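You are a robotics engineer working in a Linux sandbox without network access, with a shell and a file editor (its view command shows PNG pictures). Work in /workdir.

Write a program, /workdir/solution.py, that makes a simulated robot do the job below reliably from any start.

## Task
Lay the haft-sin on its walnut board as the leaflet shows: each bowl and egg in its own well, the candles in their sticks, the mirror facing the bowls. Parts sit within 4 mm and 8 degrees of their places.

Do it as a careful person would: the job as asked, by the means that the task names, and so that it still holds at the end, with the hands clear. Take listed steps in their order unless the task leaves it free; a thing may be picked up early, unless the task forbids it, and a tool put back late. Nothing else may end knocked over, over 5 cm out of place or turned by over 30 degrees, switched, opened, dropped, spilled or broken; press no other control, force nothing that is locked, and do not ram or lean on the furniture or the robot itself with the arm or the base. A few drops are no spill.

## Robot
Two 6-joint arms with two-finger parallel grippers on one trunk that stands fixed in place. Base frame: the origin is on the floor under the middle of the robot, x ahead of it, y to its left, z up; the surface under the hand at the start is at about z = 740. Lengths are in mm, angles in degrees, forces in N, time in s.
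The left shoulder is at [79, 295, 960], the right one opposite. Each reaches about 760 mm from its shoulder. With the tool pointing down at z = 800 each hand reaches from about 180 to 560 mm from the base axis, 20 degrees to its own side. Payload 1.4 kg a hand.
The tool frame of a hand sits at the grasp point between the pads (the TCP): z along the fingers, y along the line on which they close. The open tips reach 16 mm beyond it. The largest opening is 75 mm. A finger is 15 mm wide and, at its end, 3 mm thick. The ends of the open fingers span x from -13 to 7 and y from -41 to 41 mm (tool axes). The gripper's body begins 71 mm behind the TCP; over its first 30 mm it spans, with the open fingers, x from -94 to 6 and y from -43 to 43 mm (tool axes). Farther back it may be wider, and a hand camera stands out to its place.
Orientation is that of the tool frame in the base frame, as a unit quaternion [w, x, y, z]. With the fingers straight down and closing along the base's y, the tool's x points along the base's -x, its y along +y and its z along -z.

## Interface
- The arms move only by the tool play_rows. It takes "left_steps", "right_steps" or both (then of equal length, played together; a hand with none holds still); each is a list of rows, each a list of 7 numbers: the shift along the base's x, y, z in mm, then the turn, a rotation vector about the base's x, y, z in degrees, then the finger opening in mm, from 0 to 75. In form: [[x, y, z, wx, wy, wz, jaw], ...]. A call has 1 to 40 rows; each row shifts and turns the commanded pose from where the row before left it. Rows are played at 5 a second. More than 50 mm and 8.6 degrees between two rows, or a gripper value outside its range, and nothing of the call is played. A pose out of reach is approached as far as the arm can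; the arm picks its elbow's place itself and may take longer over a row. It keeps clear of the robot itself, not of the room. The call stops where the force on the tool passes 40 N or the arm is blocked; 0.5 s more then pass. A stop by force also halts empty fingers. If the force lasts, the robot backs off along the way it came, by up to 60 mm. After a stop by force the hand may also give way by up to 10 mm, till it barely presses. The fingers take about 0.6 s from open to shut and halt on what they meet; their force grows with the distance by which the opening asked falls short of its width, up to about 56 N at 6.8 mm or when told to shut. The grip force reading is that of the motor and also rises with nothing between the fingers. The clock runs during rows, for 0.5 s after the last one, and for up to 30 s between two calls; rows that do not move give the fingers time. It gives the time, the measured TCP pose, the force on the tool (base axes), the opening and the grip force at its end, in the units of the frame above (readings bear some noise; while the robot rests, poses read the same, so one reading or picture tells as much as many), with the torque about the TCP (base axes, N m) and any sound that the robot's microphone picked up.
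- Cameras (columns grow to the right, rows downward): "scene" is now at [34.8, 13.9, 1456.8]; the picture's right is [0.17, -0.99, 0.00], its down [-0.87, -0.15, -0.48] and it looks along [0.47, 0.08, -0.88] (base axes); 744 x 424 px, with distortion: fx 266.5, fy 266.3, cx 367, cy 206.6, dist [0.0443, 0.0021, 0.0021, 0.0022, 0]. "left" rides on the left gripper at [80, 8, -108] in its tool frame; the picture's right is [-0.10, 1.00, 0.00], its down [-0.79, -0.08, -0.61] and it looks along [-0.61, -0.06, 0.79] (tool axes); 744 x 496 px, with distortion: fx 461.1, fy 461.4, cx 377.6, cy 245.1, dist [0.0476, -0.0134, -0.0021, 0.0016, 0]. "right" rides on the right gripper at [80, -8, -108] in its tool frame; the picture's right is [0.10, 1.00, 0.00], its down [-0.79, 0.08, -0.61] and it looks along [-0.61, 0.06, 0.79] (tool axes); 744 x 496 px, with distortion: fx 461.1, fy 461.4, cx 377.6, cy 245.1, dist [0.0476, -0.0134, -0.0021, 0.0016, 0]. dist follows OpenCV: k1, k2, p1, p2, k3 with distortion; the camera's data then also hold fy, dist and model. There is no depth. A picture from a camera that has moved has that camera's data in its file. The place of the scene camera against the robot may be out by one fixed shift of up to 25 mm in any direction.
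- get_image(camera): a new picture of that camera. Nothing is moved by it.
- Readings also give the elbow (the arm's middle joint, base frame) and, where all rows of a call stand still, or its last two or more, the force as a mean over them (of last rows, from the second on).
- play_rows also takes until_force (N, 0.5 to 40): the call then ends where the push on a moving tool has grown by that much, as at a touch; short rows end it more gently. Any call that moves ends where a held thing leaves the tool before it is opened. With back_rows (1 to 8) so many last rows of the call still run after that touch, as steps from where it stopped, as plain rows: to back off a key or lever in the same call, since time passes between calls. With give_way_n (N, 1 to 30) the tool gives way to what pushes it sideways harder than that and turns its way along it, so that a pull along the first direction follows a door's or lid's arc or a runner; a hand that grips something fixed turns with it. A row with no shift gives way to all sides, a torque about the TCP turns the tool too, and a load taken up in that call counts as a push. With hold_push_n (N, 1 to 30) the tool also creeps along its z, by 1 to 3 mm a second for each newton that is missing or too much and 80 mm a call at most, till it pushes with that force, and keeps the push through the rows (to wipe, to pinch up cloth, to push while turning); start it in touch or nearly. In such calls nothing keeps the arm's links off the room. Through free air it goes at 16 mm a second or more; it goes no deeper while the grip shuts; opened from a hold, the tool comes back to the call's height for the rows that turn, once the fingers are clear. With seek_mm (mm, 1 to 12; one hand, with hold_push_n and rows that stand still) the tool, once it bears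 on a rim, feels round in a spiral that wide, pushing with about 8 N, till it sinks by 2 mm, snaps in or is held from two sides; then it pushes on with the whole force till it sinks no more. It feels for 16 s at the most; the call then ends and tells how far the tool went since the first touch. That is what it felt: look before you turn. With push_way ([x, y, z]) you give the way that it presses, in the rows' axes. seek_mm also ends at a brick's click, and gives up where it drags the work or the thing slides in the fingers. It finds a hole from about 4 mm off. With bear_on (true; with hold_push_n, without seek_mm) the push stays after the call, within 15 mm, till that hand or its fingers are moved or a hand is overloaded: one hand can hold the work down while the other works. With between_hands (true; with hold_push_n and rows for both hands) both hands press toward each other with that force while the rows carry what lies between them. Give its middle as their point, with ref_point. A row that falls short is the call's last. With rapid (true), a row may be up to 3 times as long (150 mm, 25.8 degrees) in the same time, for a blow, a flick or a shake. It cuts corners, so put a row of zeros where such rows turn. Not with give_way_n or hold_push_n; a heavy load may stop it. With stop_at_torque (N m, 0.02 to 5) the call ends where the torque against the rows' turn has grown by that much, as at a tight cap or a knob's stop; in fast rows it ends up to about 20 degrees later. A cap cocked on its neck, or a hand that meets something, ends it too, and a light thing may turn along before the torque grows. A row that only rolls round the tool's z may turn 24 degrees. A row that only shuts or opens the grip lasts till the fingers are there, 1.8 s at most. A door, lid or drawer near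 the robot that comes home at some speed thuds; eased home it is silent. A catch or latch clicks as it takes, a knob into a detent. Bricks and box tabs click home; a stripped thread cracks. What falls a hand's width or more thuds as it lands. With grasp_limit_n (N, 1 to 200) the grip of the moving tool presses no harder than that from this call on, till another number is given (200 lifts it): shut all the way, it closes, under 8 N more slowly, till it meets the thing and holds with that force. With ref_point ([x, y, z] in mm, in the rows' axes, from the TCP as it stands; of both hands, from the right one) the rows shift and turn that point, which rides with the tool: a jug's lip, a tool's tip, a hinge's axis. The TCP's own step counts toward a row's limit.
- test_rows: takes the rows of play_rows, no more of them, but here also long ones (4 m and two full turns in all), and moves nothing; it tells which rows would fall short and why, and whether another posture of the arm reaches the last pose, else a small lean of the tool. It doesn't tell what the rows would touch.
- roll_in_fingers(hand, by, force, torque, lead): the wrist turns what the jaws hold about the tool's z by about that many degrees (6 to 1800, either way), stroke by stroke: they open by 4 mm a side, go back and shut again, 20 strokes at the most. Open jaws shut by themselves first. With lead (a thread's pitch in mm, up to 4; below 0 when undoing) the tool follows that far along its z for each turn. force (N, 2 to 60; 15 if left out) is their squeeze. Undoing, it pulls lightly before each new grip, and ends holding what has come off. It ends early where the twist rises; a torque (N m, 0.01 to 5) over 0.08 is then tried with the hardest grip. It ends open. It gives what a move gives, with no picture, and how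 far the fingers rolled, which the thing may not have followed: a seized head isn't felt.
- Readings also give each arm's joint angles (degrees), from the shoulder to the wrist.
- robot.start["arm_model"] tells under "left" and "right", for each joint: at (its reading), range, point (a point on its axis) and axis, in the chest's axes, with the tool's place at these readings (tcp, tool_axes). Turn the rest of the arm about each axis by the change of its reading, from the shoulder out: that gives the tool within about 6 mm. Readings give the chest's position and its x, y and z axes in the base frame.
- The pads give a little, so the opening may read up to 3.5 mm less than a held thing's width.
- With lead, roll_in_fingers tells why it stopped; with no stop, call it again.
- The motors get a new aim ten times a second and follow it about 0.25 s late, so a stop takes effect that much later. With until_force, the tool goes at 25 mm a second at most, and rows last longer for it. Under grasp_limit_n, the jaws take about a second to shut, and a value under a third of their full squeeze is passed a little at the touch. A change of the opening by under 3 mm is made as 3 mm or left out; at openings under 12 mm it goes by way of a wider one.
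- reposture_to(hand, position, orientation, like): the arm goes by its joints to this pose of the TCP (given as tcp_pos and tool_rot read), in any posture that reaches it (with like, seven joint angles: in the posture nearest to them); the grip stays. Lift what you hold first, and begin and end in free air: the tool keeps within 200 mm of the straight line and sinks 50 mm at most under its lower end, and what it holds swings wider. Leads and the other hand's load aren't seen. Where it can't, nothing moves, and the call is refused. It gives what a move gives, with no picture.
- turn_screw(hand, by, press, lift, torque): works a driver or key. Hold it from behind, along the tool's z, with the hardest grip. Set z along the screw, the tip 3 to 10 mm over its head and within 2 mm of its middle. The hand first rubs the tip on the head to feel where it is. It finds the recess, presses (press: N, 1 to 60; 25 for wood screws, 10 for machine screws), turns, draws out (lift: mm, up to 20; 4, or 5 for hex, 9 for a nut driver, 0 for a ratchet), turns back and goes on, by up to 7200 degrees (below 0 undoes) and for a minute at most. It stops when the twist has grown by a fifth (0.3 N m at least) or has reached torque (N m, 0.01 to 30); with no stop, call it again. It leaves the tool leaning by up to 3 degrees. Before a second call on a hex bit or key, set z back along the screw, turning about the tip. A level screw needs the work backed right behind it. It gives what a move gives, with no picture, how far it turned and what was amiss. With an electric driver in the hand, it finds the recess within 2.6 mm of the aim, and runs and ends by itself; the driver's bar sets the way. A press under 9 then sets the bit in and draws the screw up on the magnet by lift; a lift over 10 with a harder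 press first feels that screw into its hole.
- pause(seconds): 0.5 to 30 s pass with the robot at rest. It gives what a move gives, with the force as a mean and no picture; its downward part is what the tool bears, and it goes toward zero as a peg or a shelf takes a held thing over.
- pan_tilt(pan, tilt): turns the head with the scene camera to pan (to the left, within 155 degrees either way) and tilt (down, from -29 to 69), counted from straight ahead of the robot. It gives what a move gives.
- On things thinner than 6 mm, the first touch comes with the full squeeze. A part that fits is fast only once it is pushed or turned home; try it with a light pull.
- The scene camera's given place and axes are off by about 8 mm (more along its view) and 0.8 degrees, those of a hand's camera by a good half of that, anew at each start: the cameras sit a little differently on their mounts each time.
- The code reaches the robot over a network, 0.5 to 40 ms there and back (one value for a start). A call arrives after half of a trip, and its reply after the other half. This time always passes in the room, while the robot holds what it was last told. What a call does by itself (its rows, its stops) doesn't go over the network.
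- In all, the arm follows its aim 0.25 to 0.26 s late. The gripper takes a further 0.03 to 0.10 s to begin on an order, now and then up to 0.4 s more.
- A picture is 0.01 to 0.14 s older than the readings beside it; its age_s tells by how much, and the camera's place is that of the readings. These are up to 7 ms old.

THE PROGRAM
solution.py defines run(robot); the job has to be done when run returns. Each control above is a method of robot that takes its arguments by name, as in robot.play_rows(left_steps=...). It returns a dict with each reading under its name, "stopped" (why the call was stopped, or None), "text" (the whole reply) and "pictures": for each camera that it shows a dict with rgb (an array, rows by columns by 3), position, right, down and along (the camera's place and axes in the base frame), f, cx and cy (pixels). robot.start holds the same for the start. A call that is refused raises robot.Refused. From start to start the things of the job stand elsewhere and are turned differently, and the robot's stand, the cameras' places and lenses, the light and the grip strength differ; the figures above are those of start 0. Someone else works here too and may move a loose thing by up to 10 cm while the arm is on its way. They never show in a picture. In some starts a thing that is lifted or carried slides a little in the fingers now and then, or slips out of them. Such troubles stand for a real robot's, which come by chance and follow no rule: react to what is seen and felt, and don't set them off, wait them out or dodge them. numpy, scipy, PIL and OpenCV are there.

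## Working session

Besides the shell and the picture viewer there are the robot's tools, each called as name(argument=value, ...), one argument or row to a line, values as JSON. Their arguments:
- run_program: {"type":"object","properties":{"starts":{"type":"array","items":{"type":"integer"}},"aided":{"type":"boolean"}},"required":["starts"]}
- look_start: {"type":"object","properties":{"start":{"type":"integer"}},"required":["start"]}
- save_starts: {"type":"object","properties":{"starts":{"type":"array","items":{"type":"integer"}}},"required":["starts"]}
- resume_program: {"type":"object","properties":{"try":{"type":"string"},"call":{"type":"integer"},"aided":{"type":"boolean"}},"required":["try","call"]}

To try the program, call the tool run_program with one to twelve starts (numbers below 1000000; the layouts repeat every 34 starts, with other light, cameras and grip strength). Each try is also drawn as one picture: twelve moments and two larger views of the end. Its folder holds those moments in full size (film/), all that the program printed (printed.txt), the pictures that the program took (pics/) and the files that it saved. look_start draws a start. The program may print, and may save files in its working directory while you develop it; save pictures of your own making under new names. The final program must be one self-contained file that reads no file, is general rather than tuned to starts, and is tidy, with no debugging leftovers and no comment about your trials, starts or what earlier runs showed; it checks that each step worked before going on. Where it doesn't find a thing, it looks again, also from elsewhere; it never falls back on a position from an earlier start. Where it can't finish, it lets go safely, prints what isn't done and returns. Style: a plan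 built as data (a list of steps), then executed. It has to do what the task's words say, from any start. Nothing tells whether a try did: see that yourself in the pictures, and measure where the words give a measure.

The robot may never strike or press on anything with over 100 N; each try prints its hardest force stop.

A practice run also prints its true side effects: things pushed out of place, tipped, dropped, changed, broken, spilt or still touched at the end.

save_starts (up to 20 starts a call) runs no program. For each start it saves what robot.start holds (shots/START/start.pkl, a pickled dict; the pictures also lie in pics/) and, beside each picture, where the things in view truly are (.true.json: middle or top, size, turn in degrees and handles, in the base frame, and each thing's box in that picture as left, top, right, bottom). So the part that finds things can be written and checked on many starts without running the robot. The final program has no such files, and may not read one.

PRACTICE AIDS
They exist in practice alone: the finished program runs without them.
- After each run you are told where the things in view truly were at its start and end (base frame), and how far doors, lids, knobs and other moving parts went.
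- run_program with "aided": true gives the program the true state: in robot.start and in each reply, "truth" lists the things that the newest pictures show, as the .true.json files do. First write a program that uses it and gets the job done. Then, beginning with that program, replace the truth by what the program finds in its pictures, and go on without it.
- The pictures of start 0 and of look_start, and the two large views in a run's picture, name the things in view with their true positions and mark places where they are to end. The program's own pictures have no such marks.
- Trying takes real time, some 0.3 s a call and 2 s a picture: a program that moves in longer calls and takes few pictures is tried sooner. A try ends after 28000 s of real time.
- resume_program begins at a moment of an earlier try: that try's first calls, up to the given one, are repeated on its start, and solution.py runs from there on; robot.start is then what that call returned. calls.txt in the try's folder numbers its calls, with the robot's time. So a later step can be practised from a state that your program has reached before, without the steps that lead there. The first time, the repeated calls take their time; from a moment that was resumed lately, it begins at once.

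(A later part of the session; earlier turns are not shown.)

```bash
cd /workdir; cat src/e_fit.py src/f_table.py src/g_find.py
```

```text
# ---------------------------------------------------------------- fitting shapes to pictures

def outline(view, shape, pose, others):
    """The shape's contour where the picture can show it: points (own frame), pixels and normals."""
    points, tangents = shape.contour(pose.local(view.pose.p))
    uv, normal = view.edge_marks(view.pose.inv() @ pose, points, tangents, 0 * tangents)
    chosen = np.nonzero(view.inside(uv))[0]
    chosen = chosen[np.unique(np.round(uv[chosen] / 2.5), axis=0, return_index=True)[1]]
    chosen = chosen[~view.hides(pose(points[chosen]), others)]
    return points[chosen], uv[chosen], normal[chosen]


def slide(view, uv, normal, reach):
    """The shift within `reach` pixels at which a contour lies best on edges, and how well (0 to 1)."""
    maps, score = view.edge_maps, 0
    ways = np.round(np.arctan2(normal[:, 1], normal[:, 0]) / np.pi * len(maps)).astype(int) % len(maps)
    for way, (u, v) in zip(ways, np.round(uv).astype(int) + MARGIN):
        score = score + maps[way, v - reach:v + reach + 1, u - reach:u + reach + 1]
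    shifts = square(reach)
    score = score.ravel() / len(uv) * (1 - 0.1 * (shifts ** 2).sum(1) / reach ** 2)
    return shifts[score.argmax()], score.max()


def sweep(views, shape, pose, shifts, others):
    """Of all these shifts of a pose, the one at which the shape's contour lies best on edges, and how well (0 to 1)."""
    total, count = np.zeros(len(shifts)), 5
    for view in views:
        points, _, normal = outline(view, shape, pose, others)
        total += view.edge_strength(view.project(pose(points[::2]) + shifts[:, None]), normal[::2]).sum(1)
        count += len(points[::2])
    return pose.moved(shifts[total.argmax()]), total.max() / count


def snap(view, uv, normal, reach):
    """Offsets of the nearest clear edges along the normals, and their strength."""
    offsets = np.arange(-reach - 3, reach + 3.1, 0.5)
    slope = gaussian_filter1d(view.profiles(view.colours, uv, normal, offsets), 1.4, axis=1, order=1)
    response = 2 * norm(slope, axis=-1)[:, 5:-5]
    offsets = offsets[5:-5]
    crest = np.pad((response[:, 1:-1] >= response[:, :-2]) & (response[:, 1:-1] >= response[:, 2:]), ((0, 0), (1, 1)))
    merit = crest * np.tanh(response / 14) * np.exp(-0.7 * (offsets / reach) ** 2)
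    near = np.abs(offsets - offsets[merit.argmax(1)][:, None]) < 0.6
    return peaks(np.where(near, response, 0) * (merit.max(1) > 0)[:, None], offsets)


def fit_shape(views, shape, prior, prior_cov, others, reach=8, start=None):
    """Fit a shape's pose to pictures, searching `reach` pixels in the first; gives the pose and the share of edges found."""
    pose, share, view = start or prior, 0.0, views[0]
    points, uv, normal = outline(view, shape, pose, others)
    if len(points) < 15:
        return pose, share
    if reach:
        found = (uv + slide(view, uv, normal, reach)[0])[::4]
        pose, _ = adjust(pose, lambda p: (view.project(p(points[::4])) - found).ravel(), prior, prior_cov, 3.0, 5.0)
    for reach in (4, 2.5, 2):
        matches, count = [], 0
        for view in views:
            points, uv, normal = outline(view, shape, pose, others)
            if len(points):
                shift, strength = snap(view, uv, normal, reach)
                good, count = strength > 4, count + len(points)
                matches.append((view, points[good], (uv + normal * shift[:, None])[good], normal[good]))
        if sum(len(match[1]) for match in matches) < 10:
            return pose, 0.0

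        def misses(p):
            return np.concatenate([((v.project(p(x)) - found) * n).sum(1) for v, x, found, n in matches])

        pose, _ = adjust(pose, misses, prior, prior_cov, 1.5, 0.7)
        share = (np.abs(misses(pose)) < 1.1).sum() / count
    return pose, share


def best_fit(views, shape, poses, shifts, cov, others):
    """Try all these poses with all these shifts and fit from the most promising; gives what fit_shape gives."""
    trials = sorted((sweep(views, shape, pose, shifts, others) for pose in poses), key=lambda trial: -trial[1])
    return max((fit_shape(views, shape, pose, cov, others, 0) for pose, _ in trials[:3]), key=lambda fit: fit[1])


def lattice(*axes):
    """All shifts that are made of whole steps along these axes, each given as a step and the most steps either way."""
    counts = np.meshgrid(*[np.arange(-most, most + 1) for _, most in axes])
    return sum(count.reshape(-1, 1) * np.asarray(step) for count, (step, _) in zip(counts, axes))


def level_shifts(reach):
    return lattice(((reach / 8, 0, 0), 8), ((0, reach / 8, 0), 8))


def standing(shift, yaw=0.01, tilt=0.01, height=0.3):
    """Covariance of a thing that stands on a known level."""
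    return np.diag(np.array([shift, shift, height, tilt * DEG, tilt * DEG, yaw * DEG]) ** 2)


def gripped(tool, pose, shift, angle):
    """Covariance of a held part that may have slid and swung between the pads by so many mm and degrees."""
    carry = np.kron(np.eye(2), tool.R)
    carry[:3, 3:] = -skew(pose.p - tool.p) @ tool.R
    return carry @ np.diag(np.array([shift, 0.6, shift, 0.7 * DEG, angle * DEG, 0.7 * DEG]) ** 2) @ carry.T


# ---------------------------------------------------------------- what stands where

HELD_IN_HOLDERS = ("candle", "mirror")


class Part:
    """A thing of the set, or a holder, with its pose and the seat that it is in."""

    def __init__(self, kind, pose):
        self.kind, self.shape, self.pose, self.seat = kind, SHAPES[kind], pose, None

    def is_loose(self):
        return self.seat is None or self.seat.name == "stopover"


class Seat:
    """A place for a part: `offset` from the board or from another part, `depth` under the rim."""

    def __init__(self, name, base, offset, depth):
        self.name, self.base, self.offset, self.depth = name, base, offset, depth

    def on(self, base_pose):
        pose = base_pose @ self.offset
        return Pose.upright(pose.p, pose.yaw)

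    @property
    def pose(self):
        return self.on(self.base.pose)


class Table:
    """The board and the things round it, as obstacles and as covers in pictures."""

    def __init__(self, pose):
        self.pose, self.parts, self.holders, self.vacated = pose, [], [], []

    def add(self, part):
        self.parts.append(part)
        if part.kind in HELD_IN_HOLDERS:
            self.holders.append(Part(part.kind + " holder", part.pose))

    def without(self, parts):
        table = copy(self)
        table.parts = [part for part in self.parts if part not in parts]
        return table

    def things(self, *ignored):
        return [thing for thing in self.parts + self.holders if thing not in ignored]

    def part_in(self, name):
        return next((part for part in self.parts if part.seat and part.seat.name == name), None)

    def holder_of(self, part):
        return next((holder for holder in self.holders if norm(holder.pose.p - part.pose.p) < 5), None)

    def resting_place(self, part):
        """The seat to which a part can be put back."""
        holder = self.holder_of(part)
        if holder:
            return Seat("stopover", holder, Pose(), holder.shape.height)
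        return part.seat or Seat("stopover", self, self.pose.inv() @ part.pose, 0)

    def board_spots(self):
        return [self.pose @ Pose((x, y, 0)) for x in (-72, -38) for y in (0, 80, -80)]

    def stopovers(self, part, spots):
        """Seats at those of these spots where a part can stand free for a while."""
        obstacles = self.obstacles(part)
        return [Seat("stopover", self, self.pose.inv() @ spot, 0) for spot in spots
                if part.kind != "mirror" and self.load_clearance(part.shape, spot.raised(20), obstacles) > 10]

    def move(self, part, pose):
        """Note a part's new pose; its holder goes with it."""
        holder = self.holder_of(part)
        if holder:
            holder.pose = pose
        part.pose = pose

    def shift(self, pose):
        """Note the board's new pose; what is seated goes with it."""
        self.pose = Pose.upright([*pose.p[:2], BOARD_Z], pose.yaw)
        for part in 2 * [part for part in self.parts if part.seat and part.pose.p[2] > TRAY_Z + 5]:
            part.pose = part.seat.pose

    def grounded(self, xy):
        """Points on the board or on the trays' level."""
        on_board = (np.abs((xy - self.pose.p[:2]) @ self.pose.R[:2, :2]) < BOARD_HALF).all(-1, keepdims=True)
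        return np.concatenate([xy, np.where(on_board, BOARD_Z, TRAY_Z)], -1)

    def covers(self, *ignored):
        return self.things(*ignored) + [Part("board", self.pose)]

    def obstacles(self, *ignored):
        return np.vstack([np.zeros((0, 3))] + [thing.pose(thing.shape.skin) for thing in self.things(*ignored)])

    def headroom(self, points):
        """Least distance of points from the trays, the board, the leaflet behind it and the robot's platform."""
        x, y, z = self.pose.local(points).T
        board = np.maximum.reduce([np.abs(x) - BOARD_HALF[0], np.abs(y) - BOARD_HALF[1], z])
        leaflet = np.maximum.reduce([240 - x, np.abs(y) - 260, z - 260])
        platform = np.maximum(points[:, 0] - 170, points[:, 2] - 900)
        return min(board.min(), leaflet.min(), platform.min(), points[:, 2].min() - TRAY_Z - 4)

    def clearance(self, tool, opening, obstacles, tips=True):
        """Least distance (up to 40 mm) of the hand from everything; `tips` false lets the fingertips near the ground."""
        fingers = FINGER_POINTS[FINGER_POINTS[:, 2] < (20 if tips else 0)] + [0, opening / 2, 0]
        return min(hand_distance(tool, opening, obstacles), self.headroom(tool(np.r_[HAND_POINTS, fingers, fingers * [1, -1, 1]])))

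    def load_clearance(self, shape, pose, obstacles):
        local = pose.local(obstacles)
        local = local[norm(local[:, :2], axis=1) < shape.radius + 40]
        return min(shape.envelope.distance(local).min(initial=40), self.headroom(pose(shape.envelope.points)))


# ---------------------------------------------------------------- finding parts

# Colours as ranges of log(red / green) and log(green / blue).
COLOURS = {"teal": (-0.9, -0.12, -0.2, 0.22), "red": (0.8, 1.6, -0.05, 0.35), "pink": (0.4, 0.9, -0.4, -0.05),
           "yellow": (0.0, 0.35, 0.85, 1.8), "brass": (-0.05, 0.65, 0.55, 2.0)}
# What the bowls hold, as those two values and half the log of the brightness.
CONTENTS = {"garlic": (0.03, 0.08, 2.76), "sumac": (0.48, -0.07, 2.49), "coins": (0.12, 0.61, 2.73),
            "senjed": (0.57, 0.49, 2.66), "apple": (0.94, 0.36, 2.63), "sprouts": (-0.48, 0.86, 2.3), "samanu": (0.27, 0.2, 2.54)}
# For each sort of part: its colour, points that show it, and the turns in which to try its outline.
SIGNS = {"bowl": ("teal", ring(25.5, 32, 12), [0]),
         "pink egg": ("pink", np.r_[ring(13, 34, 6), ring(9, 52, 6)], [0]),
         "yellow egg": ("yellow", np.r_[ring(13, 34, 6), ring(9, 52, 6)], [0]),
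         "candle": ("red", np.linspace([0, 0, 22], [0, 0, 78], 12), [0]),
         "stick": ("brass", np.r_[ring(15, 4, 5), ring(9, 60, 5), [[0, 0, 25], [0, 0, 38]]], [0]),
         "foot": ("brass", np.r_[ring(13, 4, 6), ring(9, 20, 6)], range(-90, 90, 10)),
         "mirror": ("brass", np.r_[arch(0, 26, 20, 111)[::4], ring(26, 40, 4)[1::2], ring(26, 60, 4)[1::2]], range(-40, 41, 10))}


def tints(rgb):
    light = np.log(rgb + 15)
    return np.stack([light[..., 0] - light[..., 1], light[..., 1] - light[..., 2], light.max(-1) / 2], -1)


def showing(view, points):
    """Pixels of points, and whether they are near enough and not behind the fingers."""
    uv = view.project(points)
    return uv, view.inside(uv) & (view.at(view.finger_mask, uv) == 0) & (norm(points - view.pose.p, axis=-1) < 620)


def coloured_spots(table, views, sort, centre, span):
    """Places within `span` of a point where the pictures agree on the colour of this sort of part, the best first."""
    colour, probes, _ = SIGNS[sort]
    low, high = np.reshape(COLOURS[colour], (2, 2)).T
    cells = table.grounded(np.moveaxis(np.mgrid[-span[0]:span[0]:5.0, -span[1]:span[1]:5.0], 0, -1) + centre[:2])
    hits, looks = np.zeros(cells.shape[:2]), np.full(cells.shape[:2], 0.6 * len(probes))
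    for view in views:
        tint = tints(view.colours)[..., :2]
        match = cv2.blur(np.clip(0.5 + np.minimum(tint - low, high - tint).min(-1) / 0.12, 0, 1), (3, 3))
        near = view.inside(view.project(cells), -60)
        uv, shown = showing(view, cells[near][:, None] + probes)
        hits[near] += (view.at(match, uv) * shown).sum(1)
        looks[near] += shown.sum(1)
    score = hits / looks
    tops = (score == cv2.dilate(score, np.ones((9, 9)))) & (score > 0.2)
    return sorted(zip(score[tops], cells[tops]), key=lambda spot: -spot[0])


def contents_match(views, pose, kind):
    """How well (0 to 1) what a bowl holds has this kind's colour."""
    samples = []
    for view in views:
        uv, shown = showing(view, pose(np.r_[ring(15, 37, 12), ring(9, 41, 6)]))
        samples.append(view.at(view.colours, uv[shown]))
    return np.exp(-(norm(tints(np.median(np.vstack(samples), axis=0)) - CONTENTS[kind]) / 0.5) ** 2)


def best_views(views, shape, pose):
    """The few views that show most of a part, from near and from above."""
    points = pose(shape.envelope.points)
    worth = np.array([showing(view, points)[1].mean() ** 3 * unit(view.pose.p - pose.p)[2] ** 3 / norm(view.pose.p - pose.p)
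                      for view in views])
    return [views[k] for k in np.argsort(-worth)[:4] if worth[k] > 0.1 * worth.max()]


def detect(table, views, wanted, centre, span, known):
    """Find as many of the wanted kinds as show within `span` of a point, apart from the things known."""
    def is_free(kind, point, things):
        return all(norm((thing.pose.p - point)[:2]) > 0.6 * (thing.shape.radius + SHAPES[kind].radius) for thing in things)

    candidates = []
    for sort, (_, _, turns) in SIGNS.items():
        kinds = [kind for kind in wanted if kind == sort or (sort == "bowl" and kind in BOWLS)]
        spots = coloured_spots(table, views, sort, centre, span) if kinds else []
        for colour, spot in [s for s in spots if is_free(kinds[0], s[1], known)][:len(kinds) + 5]:
            near = best_views(views, SHAPES[kinds[0]], Pose(spot))
            match = {kind: contents_match(near, Pose(spot), kind) if sort == "bowl" else 1 for kind in kinds}
            pose, share = best_fit(near, SHAPES[max(match, key=match.get)],
                                   [Pose.upright(spot, table.pose.yaw + yaw * DEG) for yaw in turns],
                                   level_shifts(12), standing(3, 6 if len(turns) > 1 else 0.01, 0.01, 2), known)
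            note("candidate", sort, pose - table.pose, colour, share, max(match.values()))  # dbg
            pose = Pose.upright(table.grounded(pose.p[:2]), pose.yaw)
            candidates += [(share * min(1, colour + 0.5) * match[kind], kind, pose) for kind in match]
    found, wanted = [], list(wanted)
    for merit, kind, pose in sorted(candidates, key=lambda candidate: -candidate[0]):
        if merit > 0.44 and kind in wanted and is_free(kind, pose.p, found + known):
            found.append(Part(kind, pose))
            found[-1].merit = merit  # dbg
            wanted.remove(kind)
    return found
```

```bash
cd /workdir; cat src/h_plan.py dbg.py
```

```text
# ---------------------------------------------------------------- choosing arms and grips

# A grip: the width between the pads, its height on the part, how far toward the fingertips it lies,
# and the headings that it allows, counted from the part's own (None for a round part).
Grip = namedtuple("Grip", "width height depth headings")
GRIPS = {**{kind: [Grip(54, 28, 6, None)] for kind in BOWLS},
         "pink egg": [Grip(38.5, 36, 4, None)], "yellow egg": [Grip(38.5, 36, 4, None)],
         "stick": [Grip(26.6, 57, 4, None)], "candle": [Grip(16, 48, 3, None), Grip(16, 65, 7, None)],
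         "foot": [Grip(49.6, 20.5, 10, (0, 180)), Grip(23.6, 20.5, 10, (90, -90))],
         "mirror": [Grip(57, 58, 2, (0,)), Grip(57, 71, 6, (0,))]}
PITCHES = np.arange(-10, 71, 5) * DEG
APPROACH = 70.0
Leg = namedtuple("Leg", "cost arm grip pitch pick_heading seat place_heading")


def spare_opening(grip):
    return min(OPEN, grip.width + 20)


def grasp_pose(part_pose, grip, pitch, heading):
    axes = tool_axes(pitch, heading)
    return Pose(part_pose([0, 0, grip.height]) - axes @ [-4.5, 0, grip.depth], axes)


def backed(tool, distance):
    return tool @ Pose((0, 0, -distance))


def comings(tool):
    """Poses that the hand passes as it comes to a grasp."""
    return [backed(tool, distance) for distance in (0, 20, 45, APPROACH)]


def goings(tool):
    """Poses that the hand passes as it lifts a part."""
    return [tool.raised(height) for height in (20, 45, 75)]


def stances(table, arm, part, pose, grip, exact):
    """For each pitch, the cost and heading (from the part's own) of the best way to have the hand round a part at this pose.

    Where the work must be `exact`, a stretched arm, which is hard to steer, costs more."""
    bearing = arm.bearing(pose.p)
    headings = bearing + np.arange(-100, 101, 10) * DEG if grip.headings is None else \
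        bearing + wrap(pose.yaw + np.array(grip.headings) * DEG - bearing)
    others = table.obstacles(part)
    others = others[norm(others - pose.p, axis=1) < 330]
    own, opening, best = pose(part.shape.skin), spare_opening(grip), []
    for pitch in PITCHES:
        tools = [grasp_pose(pose, grip, pitch, heading) for heading in headings]
        p, R = np.array([t.p for t in tools]), np.array([t.R for t in tools])
        angles = np.array([arm.solve(p + shift, R) for shift in (0, 30 * UP, -APPROACH * R[..., 2])])
        room, elbow = arm.room(angles).min(0), np.nan_to_num(angles[0, :, 2]) / DEG
        strain = 0.1 * np.maximum(14 - room, 0) ** 2 + (0.07 if exact else 0.02) * np.maximum(62 - elbow, 0) ** 2 \
            + ((headings - bearing) / (35 * DEG)) ** 2 + 0.5 * ((pitch - 15 * DEG) / (15 * DEG)) ** 2
        best.append((np.inf, 0.0))
        for k in np.argsort(strain):
            if room[k] < 2 or strain[k] > best[-1][0]:
                continue
            slack = min(table.clearance(tool, opening, own, False) for tool in comings(tools[k]))
            gap = slack > 2 and min(hand_distance(tool, opening, others) for tool in comings(tools[k]) + goings(tools[k]))
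            if gap > 2:
                cost = strain[k] + max(10 - gap, 0) ** 2 + 0.6 * max(8 - slack, 0) ** 2
                best[-1] = min(best[-1], (cost, headings[k] - pose.yaw))
    return np.array(best)


def plan_leg(table, arms, part, source, seat, known):
    """The best arm and grip to take a part from a pose to a seat; `known` keeps what has been worked out."""
    def options(arm, pose, grip, exact):
        key = (arm.name, grip, exact, *np.round(np.r_[pose.p, pose.yaw], 2))
        if key not in known:
            known[key] = stances(table, arm, part, pose, grip, exact)
        return known[key]

    legs = [Leg(np.inf, *[None] * 6)]
    is_free = table.load_clearance(part.shape, seat.pose.raised(22), table.obstacles(part)) > 4
    for arm in arms:
        if is_free and min(arm.side * source.p[1], arm.side * seat.pose.p[1]) > -320:
            for rank, grip in enumerate(GRIPS[part.kind]):
                picks, places = options(arm, source, grip, False), options(arm, seat.pose, grip, seat.depth > 0)
                costs = picks[:, 0] + places[:, 0] + 2 * rank
                k = costs.argmin()
                legs.append(Leg(costs[k], arm, grip, PITCHES[k], picks[k, 1], seat, places[k, 1]))
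    return min(legs, key=lambda leg: leg.cost)


def plan_route(table, arms, part, seat):
    """The cost and first leg of the best route to a seat, directly or by way of a stopover on the board."""
    known, detour = {}, 60 if part.kind == "candle" else 12
    leg = plan_leg(table, arms, part, part.pose, seat, known)
    best = (leg.cost, leg)
    for stopover in table.stopovers(part, table.board_spots()) if leg.cost > detour + 2 else ():
        first = plan_leg(table, arms, part, part.pose, stopover, known)
        if first.cost + detour < best[0]:
            cost = first.cost + detour + plan_leg(table, arms, part, stopover.pose, seat, known).cost
            best = min(best, (cost, first), key=lambda route: route[0])
    return best


def plan_clearing(table, arms, part, seat, cost):
    """If loose neighbours make a part's route dear: one of them and the leg that stands it out of the way."""
    neighbours = [p for p in table.parts if p is not part and p.is_loose() and p.kind not in HELD_IN_HOLDERS]
    ideal_cost, ideal = plan_route(table.without(neighbours), arms, part, seat)
    if not cost > ideal_cost + 10:
        return None
    tools = [grasp_pose(pose, ideal.grip, ideal.pitch, pose.yaw + heading)
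             for pose, heading in ((part.pose, ideal.pick_heading), (ideal.seat.pose, ideal.place_heading))]
    tools = [passed for tool in tools for passed in comings(tool) + goings(tool)]

    def gap(shape, pose):
        return min([hand_distance(tool, spare_opening(ideal.grip), pose(shape.skin)) for tool in tools]
                   + [norm((pose.p - seat.pose.p)[:2]) - shape.radius - part.shape.radius])

    for other in sorted(neighbours, key=lambda p: gap(p.shape, p.pose)):
        for stopover in table.stopovers(other, table.vacated + table.board_spots()) if gap(other.shape, other.pose) < 9 else ():
            if gap(other.shape, stopover.pose) > 15:
                leg = plan_leg(table, arms, other, other.pose, stopover, {})
                if leg.cost < 20:
                    return other, leg
    return None


def plan_move(table, arms, kind, seat):
    """The part to move next, and how, so that one of this kind comes into a seat."""
    routes = [(*plan_route(table, arms, part, seat), part) for part in table.parts if part.kind == kind and part.is_loose()]
    if not routes:
        raise Trouble(f"no {kind} has been found")
    cost, leg, part = min(routes, key=lambda route: route[0])
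    clearing = plan_clearing(table, arms, part, seat, cost) if cost > 16 else None
    if not clearing and cost == np.inf:
        raise Trouble(f"the {kind} can't be reached")
    return clearing or (part, leg)


def vantage(table, arm, point, distance, pitch, swing):
    """A free, reachable tool pose that shows a point above the fingertips, about at this distance, pitch and swing."""
    obstacles = table.obstacles(arm.load)
    options = [(far, p, s) for far in (1, 1.12, 0.88, 1.3) for p in range(-20, 41, 5) for s in range(-60, 61, 15)]
    for far, p, s in sorted(options, key=lambda o: (60 * (o[0] - 1)) ** 2 + o[1] ** 2 + (o[2] / 2) ** 2):
        axes = tool_axes((pitch + p) * DEG, arm.bearing(point) + (swing + s) * DEG)
        tool = Pose(point - axes @ (arm.camera_design.p + far * distance * np.array([-0.39, 0, 0.92])), axes)
        if arm.room(arm.solve(tool.p, axes)) > 6 and table.clearance(tool, OPEN, obstacles) > 28:
            return tool
    raise Trouble("there is no place to look from")


def plan_path(table, arm, goal, opening):
    """Motor angles up, across and down to a tool pose, and the clearance at each."""
    start, obstacles, best = arm.pose(), table.obstacles(arm.load), (-np.inf, None, None)
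    if arm.room(arm.solve(goal.p, goal.R)) < 0:
        raise Trouble("a pose is out of reach")
    for level in max(start.p[2], goal.p[2]) + np.arange(0, 220, 20):
        up, down = arm.climb(start, level), arm.climb(goal, level)
        up = [q for q in up if np.isfinite(q).all()] or [arm.q]
        count = int(np.abs(down[-1] - up[-1]).max() / (2 * DEG)) + 2
        path = np.r_[up, np.linspace(up[-1], down[-1], count)[1:-1], down[::-1]]
        gaps, margin = [], np.inf
        for q in path:
            tool = arm.pose(q)
            gaps.append(table.clearance(tool, opening, obstacles))
            if arm.load:
                gaps[-1] = min(gaps[-1], table.load_clearance(arm.load.shape, tool @ arm.hold, obstacles))
            away = [(tool - end) * [1, 1, 1, 100, 100, 100] for end in (start, goal)]
            if min(norm(step) for step in away) > 8:
                margin = min(margin, gaps[-1] / min(20, 3 + 0.3 * min(norm(np.delete(step, 2)) for step in away)))
                if margin < best[0]:
                    break
        if margin > best[0]:
            best = (margin, path[1:], np.array(gaps[1:]))
        if margin >= 1:
            break
    if best[0] < 0.3:
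        raise Trouble("there is no free way")
    return best[1:]




import pickle, traceback, time
np.set_printoptions(precision=1, suppress=True, linewidth=200)
LOG = []
STATE = {}
OUT = open('log.txt', 'w', buffering=1)
_print = print
def print(*a, **k):
    _print(*a, **k, file=OUT)
    if isinstance(a[0], str) and (': ' in a[0] or a[0].startswith(('The haft', 'BOARD', 'calls'))): _print(*[x[:150] if isinstance(x, str) and 'Traceback' not in x else x for x in a])
KIND = {'garlic bowl': 'garlic', 'sumac bowl': 'sumac', 'coin bowl': 'coins', 'oleaster bowl': 'senjed', 'apple bowl': 'apple', 'sprout bowl': 'sprouts', 'pudding bowl': 'samanu', 'pink painted egg ornament': 'pink egg', 'yellow painted egg ornament': 'yellow egg', 'brass candlestick': 'stick', 'red candle': 'candle', 'brass mirror foot': 'foot', 'arched mirror': 'mirror'}
def note(what, name, d=None, *more):
    print(what, name, *([] if d is None else [d[:3], d[3:] / DEG]), *[round(float(m), 2) if not isinstance(m, str) else m for m in more])
import sys
def record(job, arm, view, seen):
    f = sys._getframe(2); tag = f.f_code.co_name; tag += ' ' + (f.f_locals['part'].kind if 'part' in f.f_locals else '')
    pic = STATE['reply']['pictures'][arm.name if arm else 'scene']
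    P = lambda p: (p.p, p.R)
    LOG.append(dict(cam=arm.name if arm else 'scene', tag=tag, pic={k: x for k, x in pic.items() if k != 'rgb'}, p=view.pose.p, R=view.pose.R, fingers=[P(f) for f in view.fingers],
        truth=STATE['reply'].get('truth'), tracked=bool(seen), board=job.table and P(job.table.pose), things=job.table and [(t.kind, *P(t.pose)) for t in job.table.things()],
        load=arm and arm.load and job.table.things().index(arm.load), tool=arm and P(arm.pose()), q=arm and arm.q, lean=arm and arm.lean, width=arm and arm.width, call=STATE['calls']))
    if arm: note(f'#{len(LOG)-1} c{STATE["calls"]}', tag, *([view.pose - view.predicted, seen[2]] if seen else []))
class Spy:
    def __init__(s, robot): s.r = robot; STATE['calls'] = 0; STATE['play'] = []
    def __getattr__(s, n):
        f = getattr(s.r, n)
        if n in ('start', 'Refused') or not callable(f): return f
        def g(**k):
            STATE['calls'] += 1; r = f(**k)
            if n == 'get_image': STATE['reply'] = r
            else:
                STATE['time'] = r.get('time_s')
                STATE['play'].append((STATE['calls'], n, k, {a: b for a, b in r.items() if a not in ('pictures', 'truth')}))
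                if r.get('stopped'): print('STOPPED', STATE['calls'], r['stopped'])
                for key in r:
                    if 'sound' in key and r[key]: print('SOUND', STATE['calls'], r[key])
            return r
        return g
def true_parts(job, entries):
    T = []
    for e in entries[::-1]:
        for t in e['truth']:
            if not any(u['name'] == t['name'] and norm(np.subtract(u['centre'], t['centre'])) < 3 for u in T): T.append(t)
    B = [t for e in LOG for t in e['truth'] if 'board' in t['name']][-1]
    to = job.table.pose @ Pose.upright(np.array(B['centre']) + [0, 0, 11], (B['yaw'] + 90) * DEG).inv()
    return [(KIND[t['name']], to @ Pose.upright([*t['centre'][:2], t['foot_top_z'][0]], (t['yaw'] + 90) * DEG), t) for t in T if t['name'] in KIND]
def compare(job):
    print('stock', *[f"{p.kind}:{p.merit:.2f}" for p in job.table.parts if hasattr(p, 'merit')])
_run = run
def run(robot):
    try: _run(Spy(robot))
    except Exception: print(traceback.format_exc())
    finally:
        pickle.dump(dict(log=LOG, play=STATE['play'], start={k: v for k, v in robot.start.items() if k != 'pictures'} | {'pictures': {c: {a: b for a, b in p.items() if a != 'rgb'} for c, p in robot.start['pictures'].items()}}), open('log.pkl', 'wb')); print('calls', STATE['calls'], 'pics', len(LOG), 'time', STATE.get('time'), 'cpu', round(time.process_time()))
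```

```bash
cd /workdir; cat src/i_job.py
```

```text
# ---------------------------------------------------------------- looking about

# Views for calibration and search: a point in the board's frame (y toward the arm's side), distance, pitch, swing.
BOARD_VIEWS = [((-40, 0), 430, 0, 0), ((30, -60), 310, 25, -20), ((-60, 90), 280, 0, 25),
               ((-20, 20), 280, 38, 10), ((50, 60), 310, 15, -45), ((-20, 0), 215, 20, 0)]
TRAY_VIEWS = [((-60, 320), 380, 0, 0), ((70, 280), 350, 15, 15), ((70, 380), 350, 15, -20), ((-30, 360), 360, 20, 10)]
WIDER_VIEWS = [((0, 100), 420, 10, 0), ((-100, 260), 400, 0, 30), ((110, 240), 400, 20, 0),
               ((0, 330), 330, 5, -30), ((0, 450), 420, 15, 0)]
REVIEW_VIEWS = [((-30, 60), 300, 10, 0), ((30, 60), 300, 30, -15)]
SEARCH_VIEWS = [(330, 5, 0), (300, 20, 25), (300, 20, -30), (420, 0, 0), (270, 30, 0)]


class Lookout:
    """Moves the hands about and keeps the picture of the table up to date."""

    def __init__(self, robot):
        self.robot = robot
        self.arms = [Arm(robot, "left"), Arm(robot, "right")]
        self.table, self.busy = None, None

    def park(self, arm):
        goal = Pose([230, 500 * arm.side, 990], tool_axes(10 * DEG, 45 * DEG * arm.side))
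        if self.table:
            self.travel(arm, goal, OPEN)
        else:
            arm.follow(np.linspace(arm.q, arm.solve(goal.p, goal.R), 10)[1:], 45, OPEN)
        self.busy = None

    def travel(self, arm, goal, jaw=None):
        """Go to a tool pose round the obstacles, once the other arm is out of the way."""
        if self.busy not in (arm, None):
            self.park(self.busy)
        self.busy = arm
        path, gaps = plan_path(self.table, arm, goal, max(arm.width, jaw or 0))
        arm.follow(path, np.clip(1.2 * gaps, 10, 45), jaw)

    def look(self, arm, touching=False, afresh=False):
        """A picture from a hand. Where it shows the board, the hand's place is corrected by it.

        With `afresh`, a board that isn't where it should be is sought."""
        arm.drift = Pose()
        picture = self.robot.get_image(camera=arm.name)["pictures"][arm.name]
        if arm.load:
            arm.load.pose = arm.load_pose()
        (camera, slope), board = arm.camera(arm.q, arm.lean), self.table.pose
        view = View(picture, camera, finger_frames(arm.camera_mount.inv(), arm.width))
        axes = np.kron(np.eye(2), board.R)
        cov = axes.T @ (slope @ arm.cal_cov @ slope.T + spread(1.5 if touching else 0.45, 0.12)) @ axes
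        hidden, seen = view.cover(self.table.things(), 5), None
        view.predicted = view.pose  # dbg
        if arm.sightings:
            seen = track_board(view, board.inv() @ camera, 2 * cov, hidden, len(arm.sightings) < 6)
        if not seen and (afresh or len(arm.sightings) < 2):
            guess = search_board(view, board.p, 120, hidden)[0]
            seen = track_board(view, guess.inv() @ camera, 2 * spread(25, 5), hidden, True)
            if seen and afresh:
                self.table.shift(camera @ seen[0].inv())
                print("BOARD SHIFT", self.table.pose.p - board.p)  # dbg
                seen = None
        if seen:
            view.pose, view.on_board = board @ seen[0], True
            if not touching:
                own_cov = axes @ np.linalg.inv(seen[1] + np.linalg.inv(spread(30, 5))) @ axes.T
                arm.sightings.append((arm.q, arm.lean, view.pose, own_cov))
                calibrate(arm)
            arm.drift = view.pose @ arm.camera(arm.q, arm.lean)[0].inv()
        record(self, arm, view, seen)  # dbg
        return view

    def look_at(self, arm, point, distance, pitch, swing, afresh=False):
        self.travel(arm, vantage(self.table, arm, point, distance, pitch, swing * arm.side), None if arm.load else OPEN)
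        return self.look(arm, afresh=afresh)

    def tour(self, stops):
        """Pictures from these views with each hand in turn."""
        return [self.look_at(arm, self.table.pose([x, y * arm.side, 0]), *stance)
                for arm in sorted(self.arms, key=lambda arm: arm is not self.busy) for (x, y), *stance in stops]

    def nearer_arm(self, point):
        return self.busy if self.busy and abs(point[1]) < 120 else self.arms[int(point[1] < 0)]

    def find_board(self):
        """Find the board with the head's camera, turning the head if need be."""
        for arm in self.arms:
            self.park(arm)
        for head in (None, (0, 60), (25, 50), (-25, 50)):
            if head:
                self.robot.pan_tilt(pan=head[0], tilt=head[1])
            picture = self.robot.get_image(camera="scene")["pictures"]["scene"]
            view = View(picture, stated_pose(picture))
            record(self, None, view, None)  # dbg
            pose, match = search_board(view, [450, 0], 300, view.cover([], 0))
            print("board", pose.p, pose.yaw / DEG, match)  # dbg
            if match > 0.3:
                self.table = Table(pose)
                return
        raise Trouble("the board can't be found")

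    def take_stock(self, kinds):
        """Calibrate both arms on the board and find the parts, from further sides if some are missing."""
        for stops in (BOARD_VIEWS + TRAY_VIEWS, WIDER_VIEWS, TRAY_VIEWS):
            missing = list((Counter(kinds) - Counter(part.kind for part in self.table.parts)).elements())
            if missing:
                views = self.tour(stops)
                if min(len(arm.sightings) for arm in self.arms) < 3:
                    raise Trouble("the hands' cameras don't make out the board")
                for part in detect(self.table, views, missing, self.table.pose.p, (300, 600), self.table.parts):
                    self.table.add(part)
        compare(self)  # dbg

    def refit(self, view, part):
        """Measure a standing part anew; false if it isn't about where it was."""
        covers, yaw = self.table.covers(part), 0.01 if GRIPS[part.kind][0].headings is None else 6
        pose, share = fit_shape([view], part.shape, part.pose, standing(6, yaw), covers, 30)
        if share < 0.65 and part.kind in HELD_IN_HOLDERS:
            upright = Pose.upright(part.pose.p, part.pose.yaw)
            leaning = [upright @ Pose(R=turn(np.array([0, angle, 0]) * DEG)) for angle in range(-12, 13, 2)]
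            pose, share = max((pose, share), best_fit([view], part.shape, leaning, level_shifts(8), standing(2, yaw, 2), covers),
                              key=lambda fit: fit[1])
        note("refit", part.kind, pose - part.pose, share)  # dbg
        if share > 0.48:
            self.table.move(part, pose)
        return share > 0.48

    def is_in(self, view, part, seat):
        """Whether a picture shows a part in a seat, within what the job allows."""
        square, covers = part.kind in CORNER_FIRST, self.table.covers(part)
        home = seat.pose
        cov = standing(2, 1.5 * square + 0.01, 1.5, 2) if seat.depth else standing(3, 3 * square + 0.01, 0.01, 1)
        pose, share = fit_shape([view], part.shape, home, cov, covers, 14)
        if share < 0.65 and part.kind == "mirror":
            leaning = [home @ Pose(R=turn(np.array([0, angle, 0]) * DEG)) for angle in range(-6, 7, 2)]
            pose, share = best_fit([view], part.shape, leaning, level_shifts(4), cov, covers)
        miss = pose - home
        note("seated?", part.kind, miss, share)  # dbg
        return share > 0.5 and (norm(miss[:3]) < 4 and norm(miss[3:]) < 7 * DEG or not seat.depth)

    def search(self, part, seat):
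        """Look from ever more sides for a part that isn't where it was thought to be. It may have got into this seat."""
        spot, views = self.table.grounded(part.pose.p[:2]), []
        arm, part.seat = self.nearer_arm(spot), None
        for stance in SEARCH_VIEWS:
            views.append(self.look_at(arm, spot, *stance))
            if seat.depth and norm((seat.pose.p - spot)[:2]) < 40 and self.is_in(views[-1], part, seat):
                part.pose, part.seat = seat.pose, seat
                return
            known = [other for other in self.table.parts if other not in (part, seat.base)]
            for found in detect(self.table, views, [part.kind], spot, (160, 160), known) if len(views) > 1 else ():
                print("FOUND", part.kind, found.pose.p - part.pose.p, found.merit)  # dbg
                return self.table.move(part, found.pose)
        self.table.parts.remove(part)
        self.take_stock([other.kind for other in self.table.parts] + [part.kind])


# ---------------------------------------------------------------- picking and placing

GRIP_FORCE = 35
# Square parts enter by one corner, set back from its walls: how far (mm) along their x and y, and how tilted (degrees).
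CORNER_FIRST = {"foot": ((2.5, 2.5), (5, 3)), "mirror": ((0, 2), (0, 4))}
# For each try at a seat: how far (mm) beyond it to aim, along the line of sight.
AIM_SHIFTS = [0, 0, 1.5, -1.5, 3, -3]
STEADY = np.diag([1, 1, 1, 30, 30, 30])
DOWN = -np.eye(6)[2]


def corner_first(part, pose):
    """The pose in which a part's lowest corner is at the level of `pose`, and the way it must then slide."""
    (x, y), (tilt_x, tilt_y) = CORNER_FIRST.get(part.kind, ((0, 0), (0, 0)))
    way = turn(UP * wrap(pose.yaw, np.pi)) @ [x, y, 0]
    tilted = pose.moved(np.r_[-way, turn(UP * wrap(pose.yaw, np.pi)) @ [-tilt_y * DEG, tilt_x * DEG, 0]])
    return tilted.raised(pose.p[2] - tilted(part.shape.points)[:, 2].min()), way


class Job(Lookout):
    def measure_hold(self, arm, view):
        """Find how the part lies in the fingers; it may have slid or swung there."""
        part, tool, covers = arm.load, arm.pose(), self.table.covers(arm.load)
        expected = tool @ arm.hold
        pose, share = fit_shape([view], part.shape, expected, gripped(tool, expected, 2, 3), covers, 10)
        note("hold", part.kind, np.kron(np.eye(2), tool.R.T) @ (pose - expected), share)  # dbg
        if share < 0.68:
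            side = tool.R[:, 1]
            across = unit(np.cross(side, expected([0, 0, part.shape.height / 2]) - view.pose.p))
            swings = [tool @ Pose(R=turn(np.array([0, angle, 0]) * DEG)) @ arm.hold for angle in np.arange(-30, 31, 2.5)]
            shifts = lattice((0.8 * across, 20), (3 * np.cross(side, across), 6), (0.8 * side, 3))
            other, other_share = best_fit([view], part.shape, swings, shifts, gripped(tool, expected, 2, 3), covers)
            note("hold+", part.kind, np.kron(np.eye(2), tool.R.T) @ (other - expected), other_share)  # dbg
            if other_share > share + 0.08:
                pose, share = other, other_share
        part.pose = pose if share > 0.45 else expected
        arm.hold = tool.inv() @ part.pose
        return share > 0.45

    def sight_seat(self, view, seat):
        """Where a picture shows a seat."""
        base = seat.base
        if base is self.table:
            return seat.pose
        cov = standing(1.2, 1.2 if base.kind in CORNER_FIRST else 0.01, 0.2, 0.8 if view.on_board else 1.5)
        pose, share = fit_shape([view], base.shape, base.pose, cov, self.table.covers(base), 8)
        note("seat", base.kind, pose - base.pose, share)  # dbg
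        return seat.on(pose if share > 0.4 else base.pose)

    def pick(self, part, leg):
        """Close the fingers on a part, after a last look at it."""
        arm, grip = leg.arm, leg.grip
        for _ in range(3):
            planned = grasp_pose(part.pose, grip, leg.pitch, part.pose.yaw + leg.pick_heading)
            self.travel(arm, backed(planned, APPROACH), spare_opening(grip))
            if not self.refit(self.look(arm), part):
                raise Trouble(f"the {part.kind} isn't where it was")
            goal = grasp_pose(part.pose, grip, leg.pitch, part.pose.yaw + leg.pick_heading)
            if norm(goal.p - planned.p) < 10:
                break
        arm.follow(np.r_[arm.line(backed(goal, 35)), arm.line(backed(goal, 5), backed(goal, 35))])
        error = arm.settle(goal, np.diag([1, 1, 1, 30, 30, 40 if grip.headings else 8]), 1.3)
        if error > 5:
            raise Trouble(f"the hand doesn't get to the {part.kind}")
        arm.set_jaw(0, grasp_limit_n=GRIP_FORCE)
        note("grasp", part.kind, arm.pose() - goal, error, arm.width)  # dbg
        if abs(arm.width + 1 - grip.width) > 4:
            raise Trouble(f"the grip missed the {part.kind}")
        arm.load, arm.load_width, arm.hold, part.seat = part, arm.width, arm.pose().inv() @ part.pose, None
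        standing_pose = part.pose
        view, tool = self.look(arm, touching=True), arm.pose()
        cov = standing(1.5, 1.5 if grip.headings else 0.01, 0.7, 1.0)
        pose, share = fit_shape([view], part.shape, standing_pose, cov, self.table.covers(part), 8)
        note("gripped", part.kind, np.kron(np.eye(2), tool.R.T) @ (pose - standing_pose), share)  # dbg
        arm.hold = tool.inv() @ (pose if share > 0.4 else standing_pose)
        if standing_pose.p[2] < TRAY_Z + 5 and part.kind not in HELD_IN_HOLDERS:
            self.table.vacated.append(standing_pose)

    def aim(self, arm, seat, spin, shift):
        """Hold the part just over its seat, so that lowering the shoulder alone takes it in. Gives the goal and the entry."""
        part = arm.load
        yaw_weight = 45 if part.kind in CORNER_FIRST else 8
        tolerance = 0.8 if part.kind == "candle" else 1.1 if seat.depth else 3
        for look in range(5):
            view = self.look(arm)
            if not self.measure_hold(arm, view) and seat.name != "stopover":
                raise Trouble(f"the {part.kind} can't be made out in the fingers")
            goal = (self.sight_seat(view, seat) @ spin).moved(shift * unit((seat.pose.p - view.pose.p) * [1, 1, 0]))
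            entry = corner_first(part, goal.raised(seat.depth))[0] if seat.depth else goal
            arc = arm.shoulder_arc(entry.p)[0]
            weights = np.diag([1, 1, 0.3, 30, 30, yaw_weight]) @ (np.eye(6) - np.outer(arc - np.eye(6)[2], np.eye(6)[2]))
            start = entry.moved(5 * arc)
            note("aim", seat.name, part.pose - start, norm(weights @ (start - part.pose)))  # dbg
            if norm(weights @ (start - part.pose)) < tolerance * (1 + 0.2 * look):
                break
            if norm((start - part.pose)[3:5]) > 9 * DEG:
                arm.follow(arm.line(arm.pose().raised(10)), 6)
                self.travel(arm, start.raised(12) @ arm.hold.inv())
            else:
                arm.settle(start, weights, 0.7 * tolerance, arm.hold)
        return goal, entry

    def enter(self, arm, seat, goal, entry):
        """Lower the part to the rim and slide its corner home if it has one."""
        for _ in range(10):
            height = arm.load_pose().p[2] - entry.p[2] + 2.5
            if height < 0 or arm.strain() > 7:
                break
            arm.nudge(np.eye(6)[1] * -min(height + 1, 3) * arm.shoulder_arc(entry.p)[1], learn=0)
            note("  lower", "", arm.load_pose() - entry, arm.strain(), *arm.force)  # dbg
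        way = corner_first(arm.load, goal)[1]
        for _ in range(4 if way.any() and seat.depth else 0):
            now = arm.load_pose()
            miss = entry.moved(2.2 * way) - now
            miss[:3] = *np.clip(miss[:2], -2, 2), -2 if arm.strain() < 4 else 0
            arm.nudge(arm.correction(miss, now.p, STEADY), learn=0)
            note("  slide", "", arm.load_pose() - goal, arm.strain(), *arm.force)  # dbg

    def press(self, arm, seat, goal, firm):
        """Press the part down, keeping it upright, till the arm is strained enough; a tight fit takes more."""
        on_rim, inside, at_bottom = (22, 75 if firm else 45, 32) if arm.load.kind == "candle" else (10, 18 if firm else 12, 6)
        entered = False
        for _ in range(36):
            now = arm.load_pose()
            height = now.p[2] - goal.p[2]
            if not entered and height < seat.depth - 4.5:
                entered, goal = True, goal.moved((now.p - goal.p) * [0.5, 0.5, 0])
            if height < -5 or arm.force[2] > 27 or arm.strain() > (at_bottom if height < 0.5 else inside if entered or firm else on_rim):
                break
            miss = (goal - now) * [0.6, 0.6, 0, 0.6, 0.6, 0.6] + 3 * DOWN
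            arm.nudge(arm.correction(miss, now.p, STEADY), learn=0)
            note("  press", "", arm.load_pose() - goal, arm.strain(), *arm.force)  # dbg

    def standoff(self, arm, seat):
        """How far the held part is from its seat, sideways and upward, by a new picture."""
        view = self.look(arm, touching=True)
        self.measure_hold(arm, view)
        miss = arm.load.pose.p - self.sight_seat(view, seat).p
        note("pressed", seat.name, np.r_[miss, 0, 0, 0], arm.load.pose.tilt / DEG)  # dbg
        return norm(miss[:2]), miss[2]

    def place(self, leg):
        """Carry the held part to its seat and let go once it is seen to be in."""
        arm, seat, part = leg.arm, leg.seat, leg.arm.load
        spin = Pose.upright((0, 0, 0), leg.place_heading - leg.pick_heading)
        arm.follow(arm.climb(arm.pose(), arm.pose().p[2] + 30), 8)
        self.travel(arm, (seat.pose @ spin).raised(seat.depth + 15) @ arm.hold.inv())
        for attempt, shift in enumerate(AIM_SHIFTS):
            goal, entry = self.aim(arm, seat, spin, shift)
            self.enter(arm, seat, goal, entry)
            for firm in (False, True, True):
                self.press(arm, seat, arm.load_pose().moved(-height * UP) if firm else goal, firm)
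                aside, height = self.standoff(arm, seat)
                if aside > 4.5 or not 2.5 < height < seat.depth - 2:
                    break
            wedged = part.kind == "candle" and height < seat.depth - 4
            if not seat.depth or aside < 4.5 and (abs(height) < 4 or wedged):
                return self.release(arm, seat)
            arm.follow(arm.line(arm.pose().raised(max(seat.depth - height, 0) + 10)), 4)
            if attempt == 2:
                self.look_at(arm, self.table.pose([-20, 0, 0]), 380, 10, 0, afresh=True)
                self.travel(arm, (seat.pose @ spin).raised(seat.depth + 15) @ arm.hold.inv())
        raise Trouble(f"the {part.kind} doesn't go into its place")

    def release(self, arm, seat):
        arm.set_jaw(arm.load_width + 16)
        arm.load.pose, arm.load.seat, arm.load = seat.pose, seat, None
        arm.follow(arm.line(backed(arm.pose(), APPROACH)))

    def confirm(self, part, views):
        """Check that a part is in its seat, by these pictures and if need be from elsewhere."""
        arm = self.nearer_arm(part.pose.p)
        closer = (self.look_at(arm, part.pose([0, 0, 20]), 240, 15, swing) for swing in (0, 30))
        if not any(self.is_in(view, part, part.seat) for view in chain(views, closer)):
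            raise Trouble(f"the {part.kind} isn't in its place")

    def let_go(self, arm):
        """Lower what is held till it bears on something, open the fingers and rise."""
        for _ in range(60):
            if not arm.holding() or arm.strain() > 9:
                break
            arm.nudge(arm.correction(4 * DOWN, arm.pose().p, STEADY), learn=0)
        if arm.holding():
            arm.load.pose = arm.load_pose()
        arm.load = None
        if arm.jaw < 10 < arm.width:
            arm.set_jaw(arm.width + 16)
        arm.follow(arm.climb(arm.pose(), arm.pose().p[2] + 50), 8)

    def recover(self, part, leg, home):
        """After a failed leg: put back what is held, or else get the hand clear and find the part again."""
        if leg.arm.holding():
            try:
                return self.place(leg._replace(seat=home, place_heading=leg.pick_heading))
            except Trouble as trouble:
                print(f"Putting back the {part.kind}: {trouble}")
        if leg.arm.load:
            part.pose = leg.arm.load_pose()
        self.let_go(leg.arm)
        self.search(part, leg.seat)

    def carry_out(self, step):
        """Bring a part of the step's kind into the step's place, in as many legs and tries as it takes."""
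        base = self.table if step.base is None else self.table.part_in(step.base)
        if base is None:
            raise Trouble(f"the {step.base} isn't in place")
        seat = Seat(step.name, base, Pose(step.offset), step.depth)
        for _ in range(9):
            part, leg = plan_move(self.table, self.arms, step.kind, seat)
            print("==", seat.name, part.kind, leg.arm.name, round(leg.pitch / DEG), leg.seat.name, round(leg.cost))  # dbg
            home = self.table.resting_place(part)
            try:
                self.pick(part, leg)
                self.place(leg)
                self.confirm(part, [self.look(leg.arm)])
            except Trouble as trouble:
                print(f"{step.name}: {trouble}; trying again")
                self.recover(part, leg, home)
            if self.table.part_in(step.name):
                return
        raise Trouble("too many tries have failed")

    def review(self):
        """Look the board over once more; a part that has left its place is sought and counts as loose again."""
        views = self.tour(REVIEW_VIEWS)
        for part in [part for part in self.table.parts if not part.is_loose()]:
            try:
                self.confirm(part, best_views(views, part.shape, part.pose))
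            except Trouble as trouble:
                print(f"Looking over the board: {trouble}")
                if not any(other.seat and other.seat.base is part for other in self.table.parts):
                    self.search(part, part.seat)

    def stand_down(self):
        if self.busy:
            if self.busy.load:
                self.let_go(self.busy)
            self.park(self.busy)


# ---------------------------------------------------------------- the plan

# A step: the place's name, the kind of part, what it stands in (None: the board), where, and how deep.
Step = namedtuple("Step", "name kind base offset depth")


def in_well(name, kind=None):
    return Step(name, kind or name, None, (*WELLS[name], -8), 8)


PLAN = [in_well("left stick", "stick"), in_well("right stick", "stick"), Step("foot", "foot", None, (82, 0, -8), 8),
        Step("left candle", "candle", "left stick", (0, 0, 53.5), 14.5),
        Step("right candle", "candle", "right stick", (0, 0, 53.5), 14.5),
        Step("mirror", "mirror", "foot", (0, 0, 8.3), 15.2),
        in_well("apple"), in_well("sprouts"), in_well("samanu"), in_well("pink egg"), in_well("yellow egg"),
        in_well("garlic"), in_well("sumac"), in_well("coins"), in_well("senjed")]


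def attempt(what, action, *arguments):
    """Do something; if it fails, say so and give false."""
    try:
        action(*arguments)
        return True
    except Trouble as trouble:
        print(f"{what}: {trouble}")
        return False


def run(robot):
    job = Job(robot)

    def steps_left():
        return [step for step in PLAN if not (job.table and job.table.part_in(step.name))]

    if attempt("Finding the board", job.find_board) and attempt("Finding the parts", job.take_stock, [s.kind for s in PLAN]):
        for _ in range(2):
            for step in steps_left():
                attempt(step.name, job.carry_out, step)
            attempt("Looking over the board", job.review)
            if not steps_left():
                break
    attempt("Standing down", job.stand_down)
    print("Not done: " + ", ".join(step.name for step in steps_left()) if steps_left() else "The haft-sin is laid.")
```

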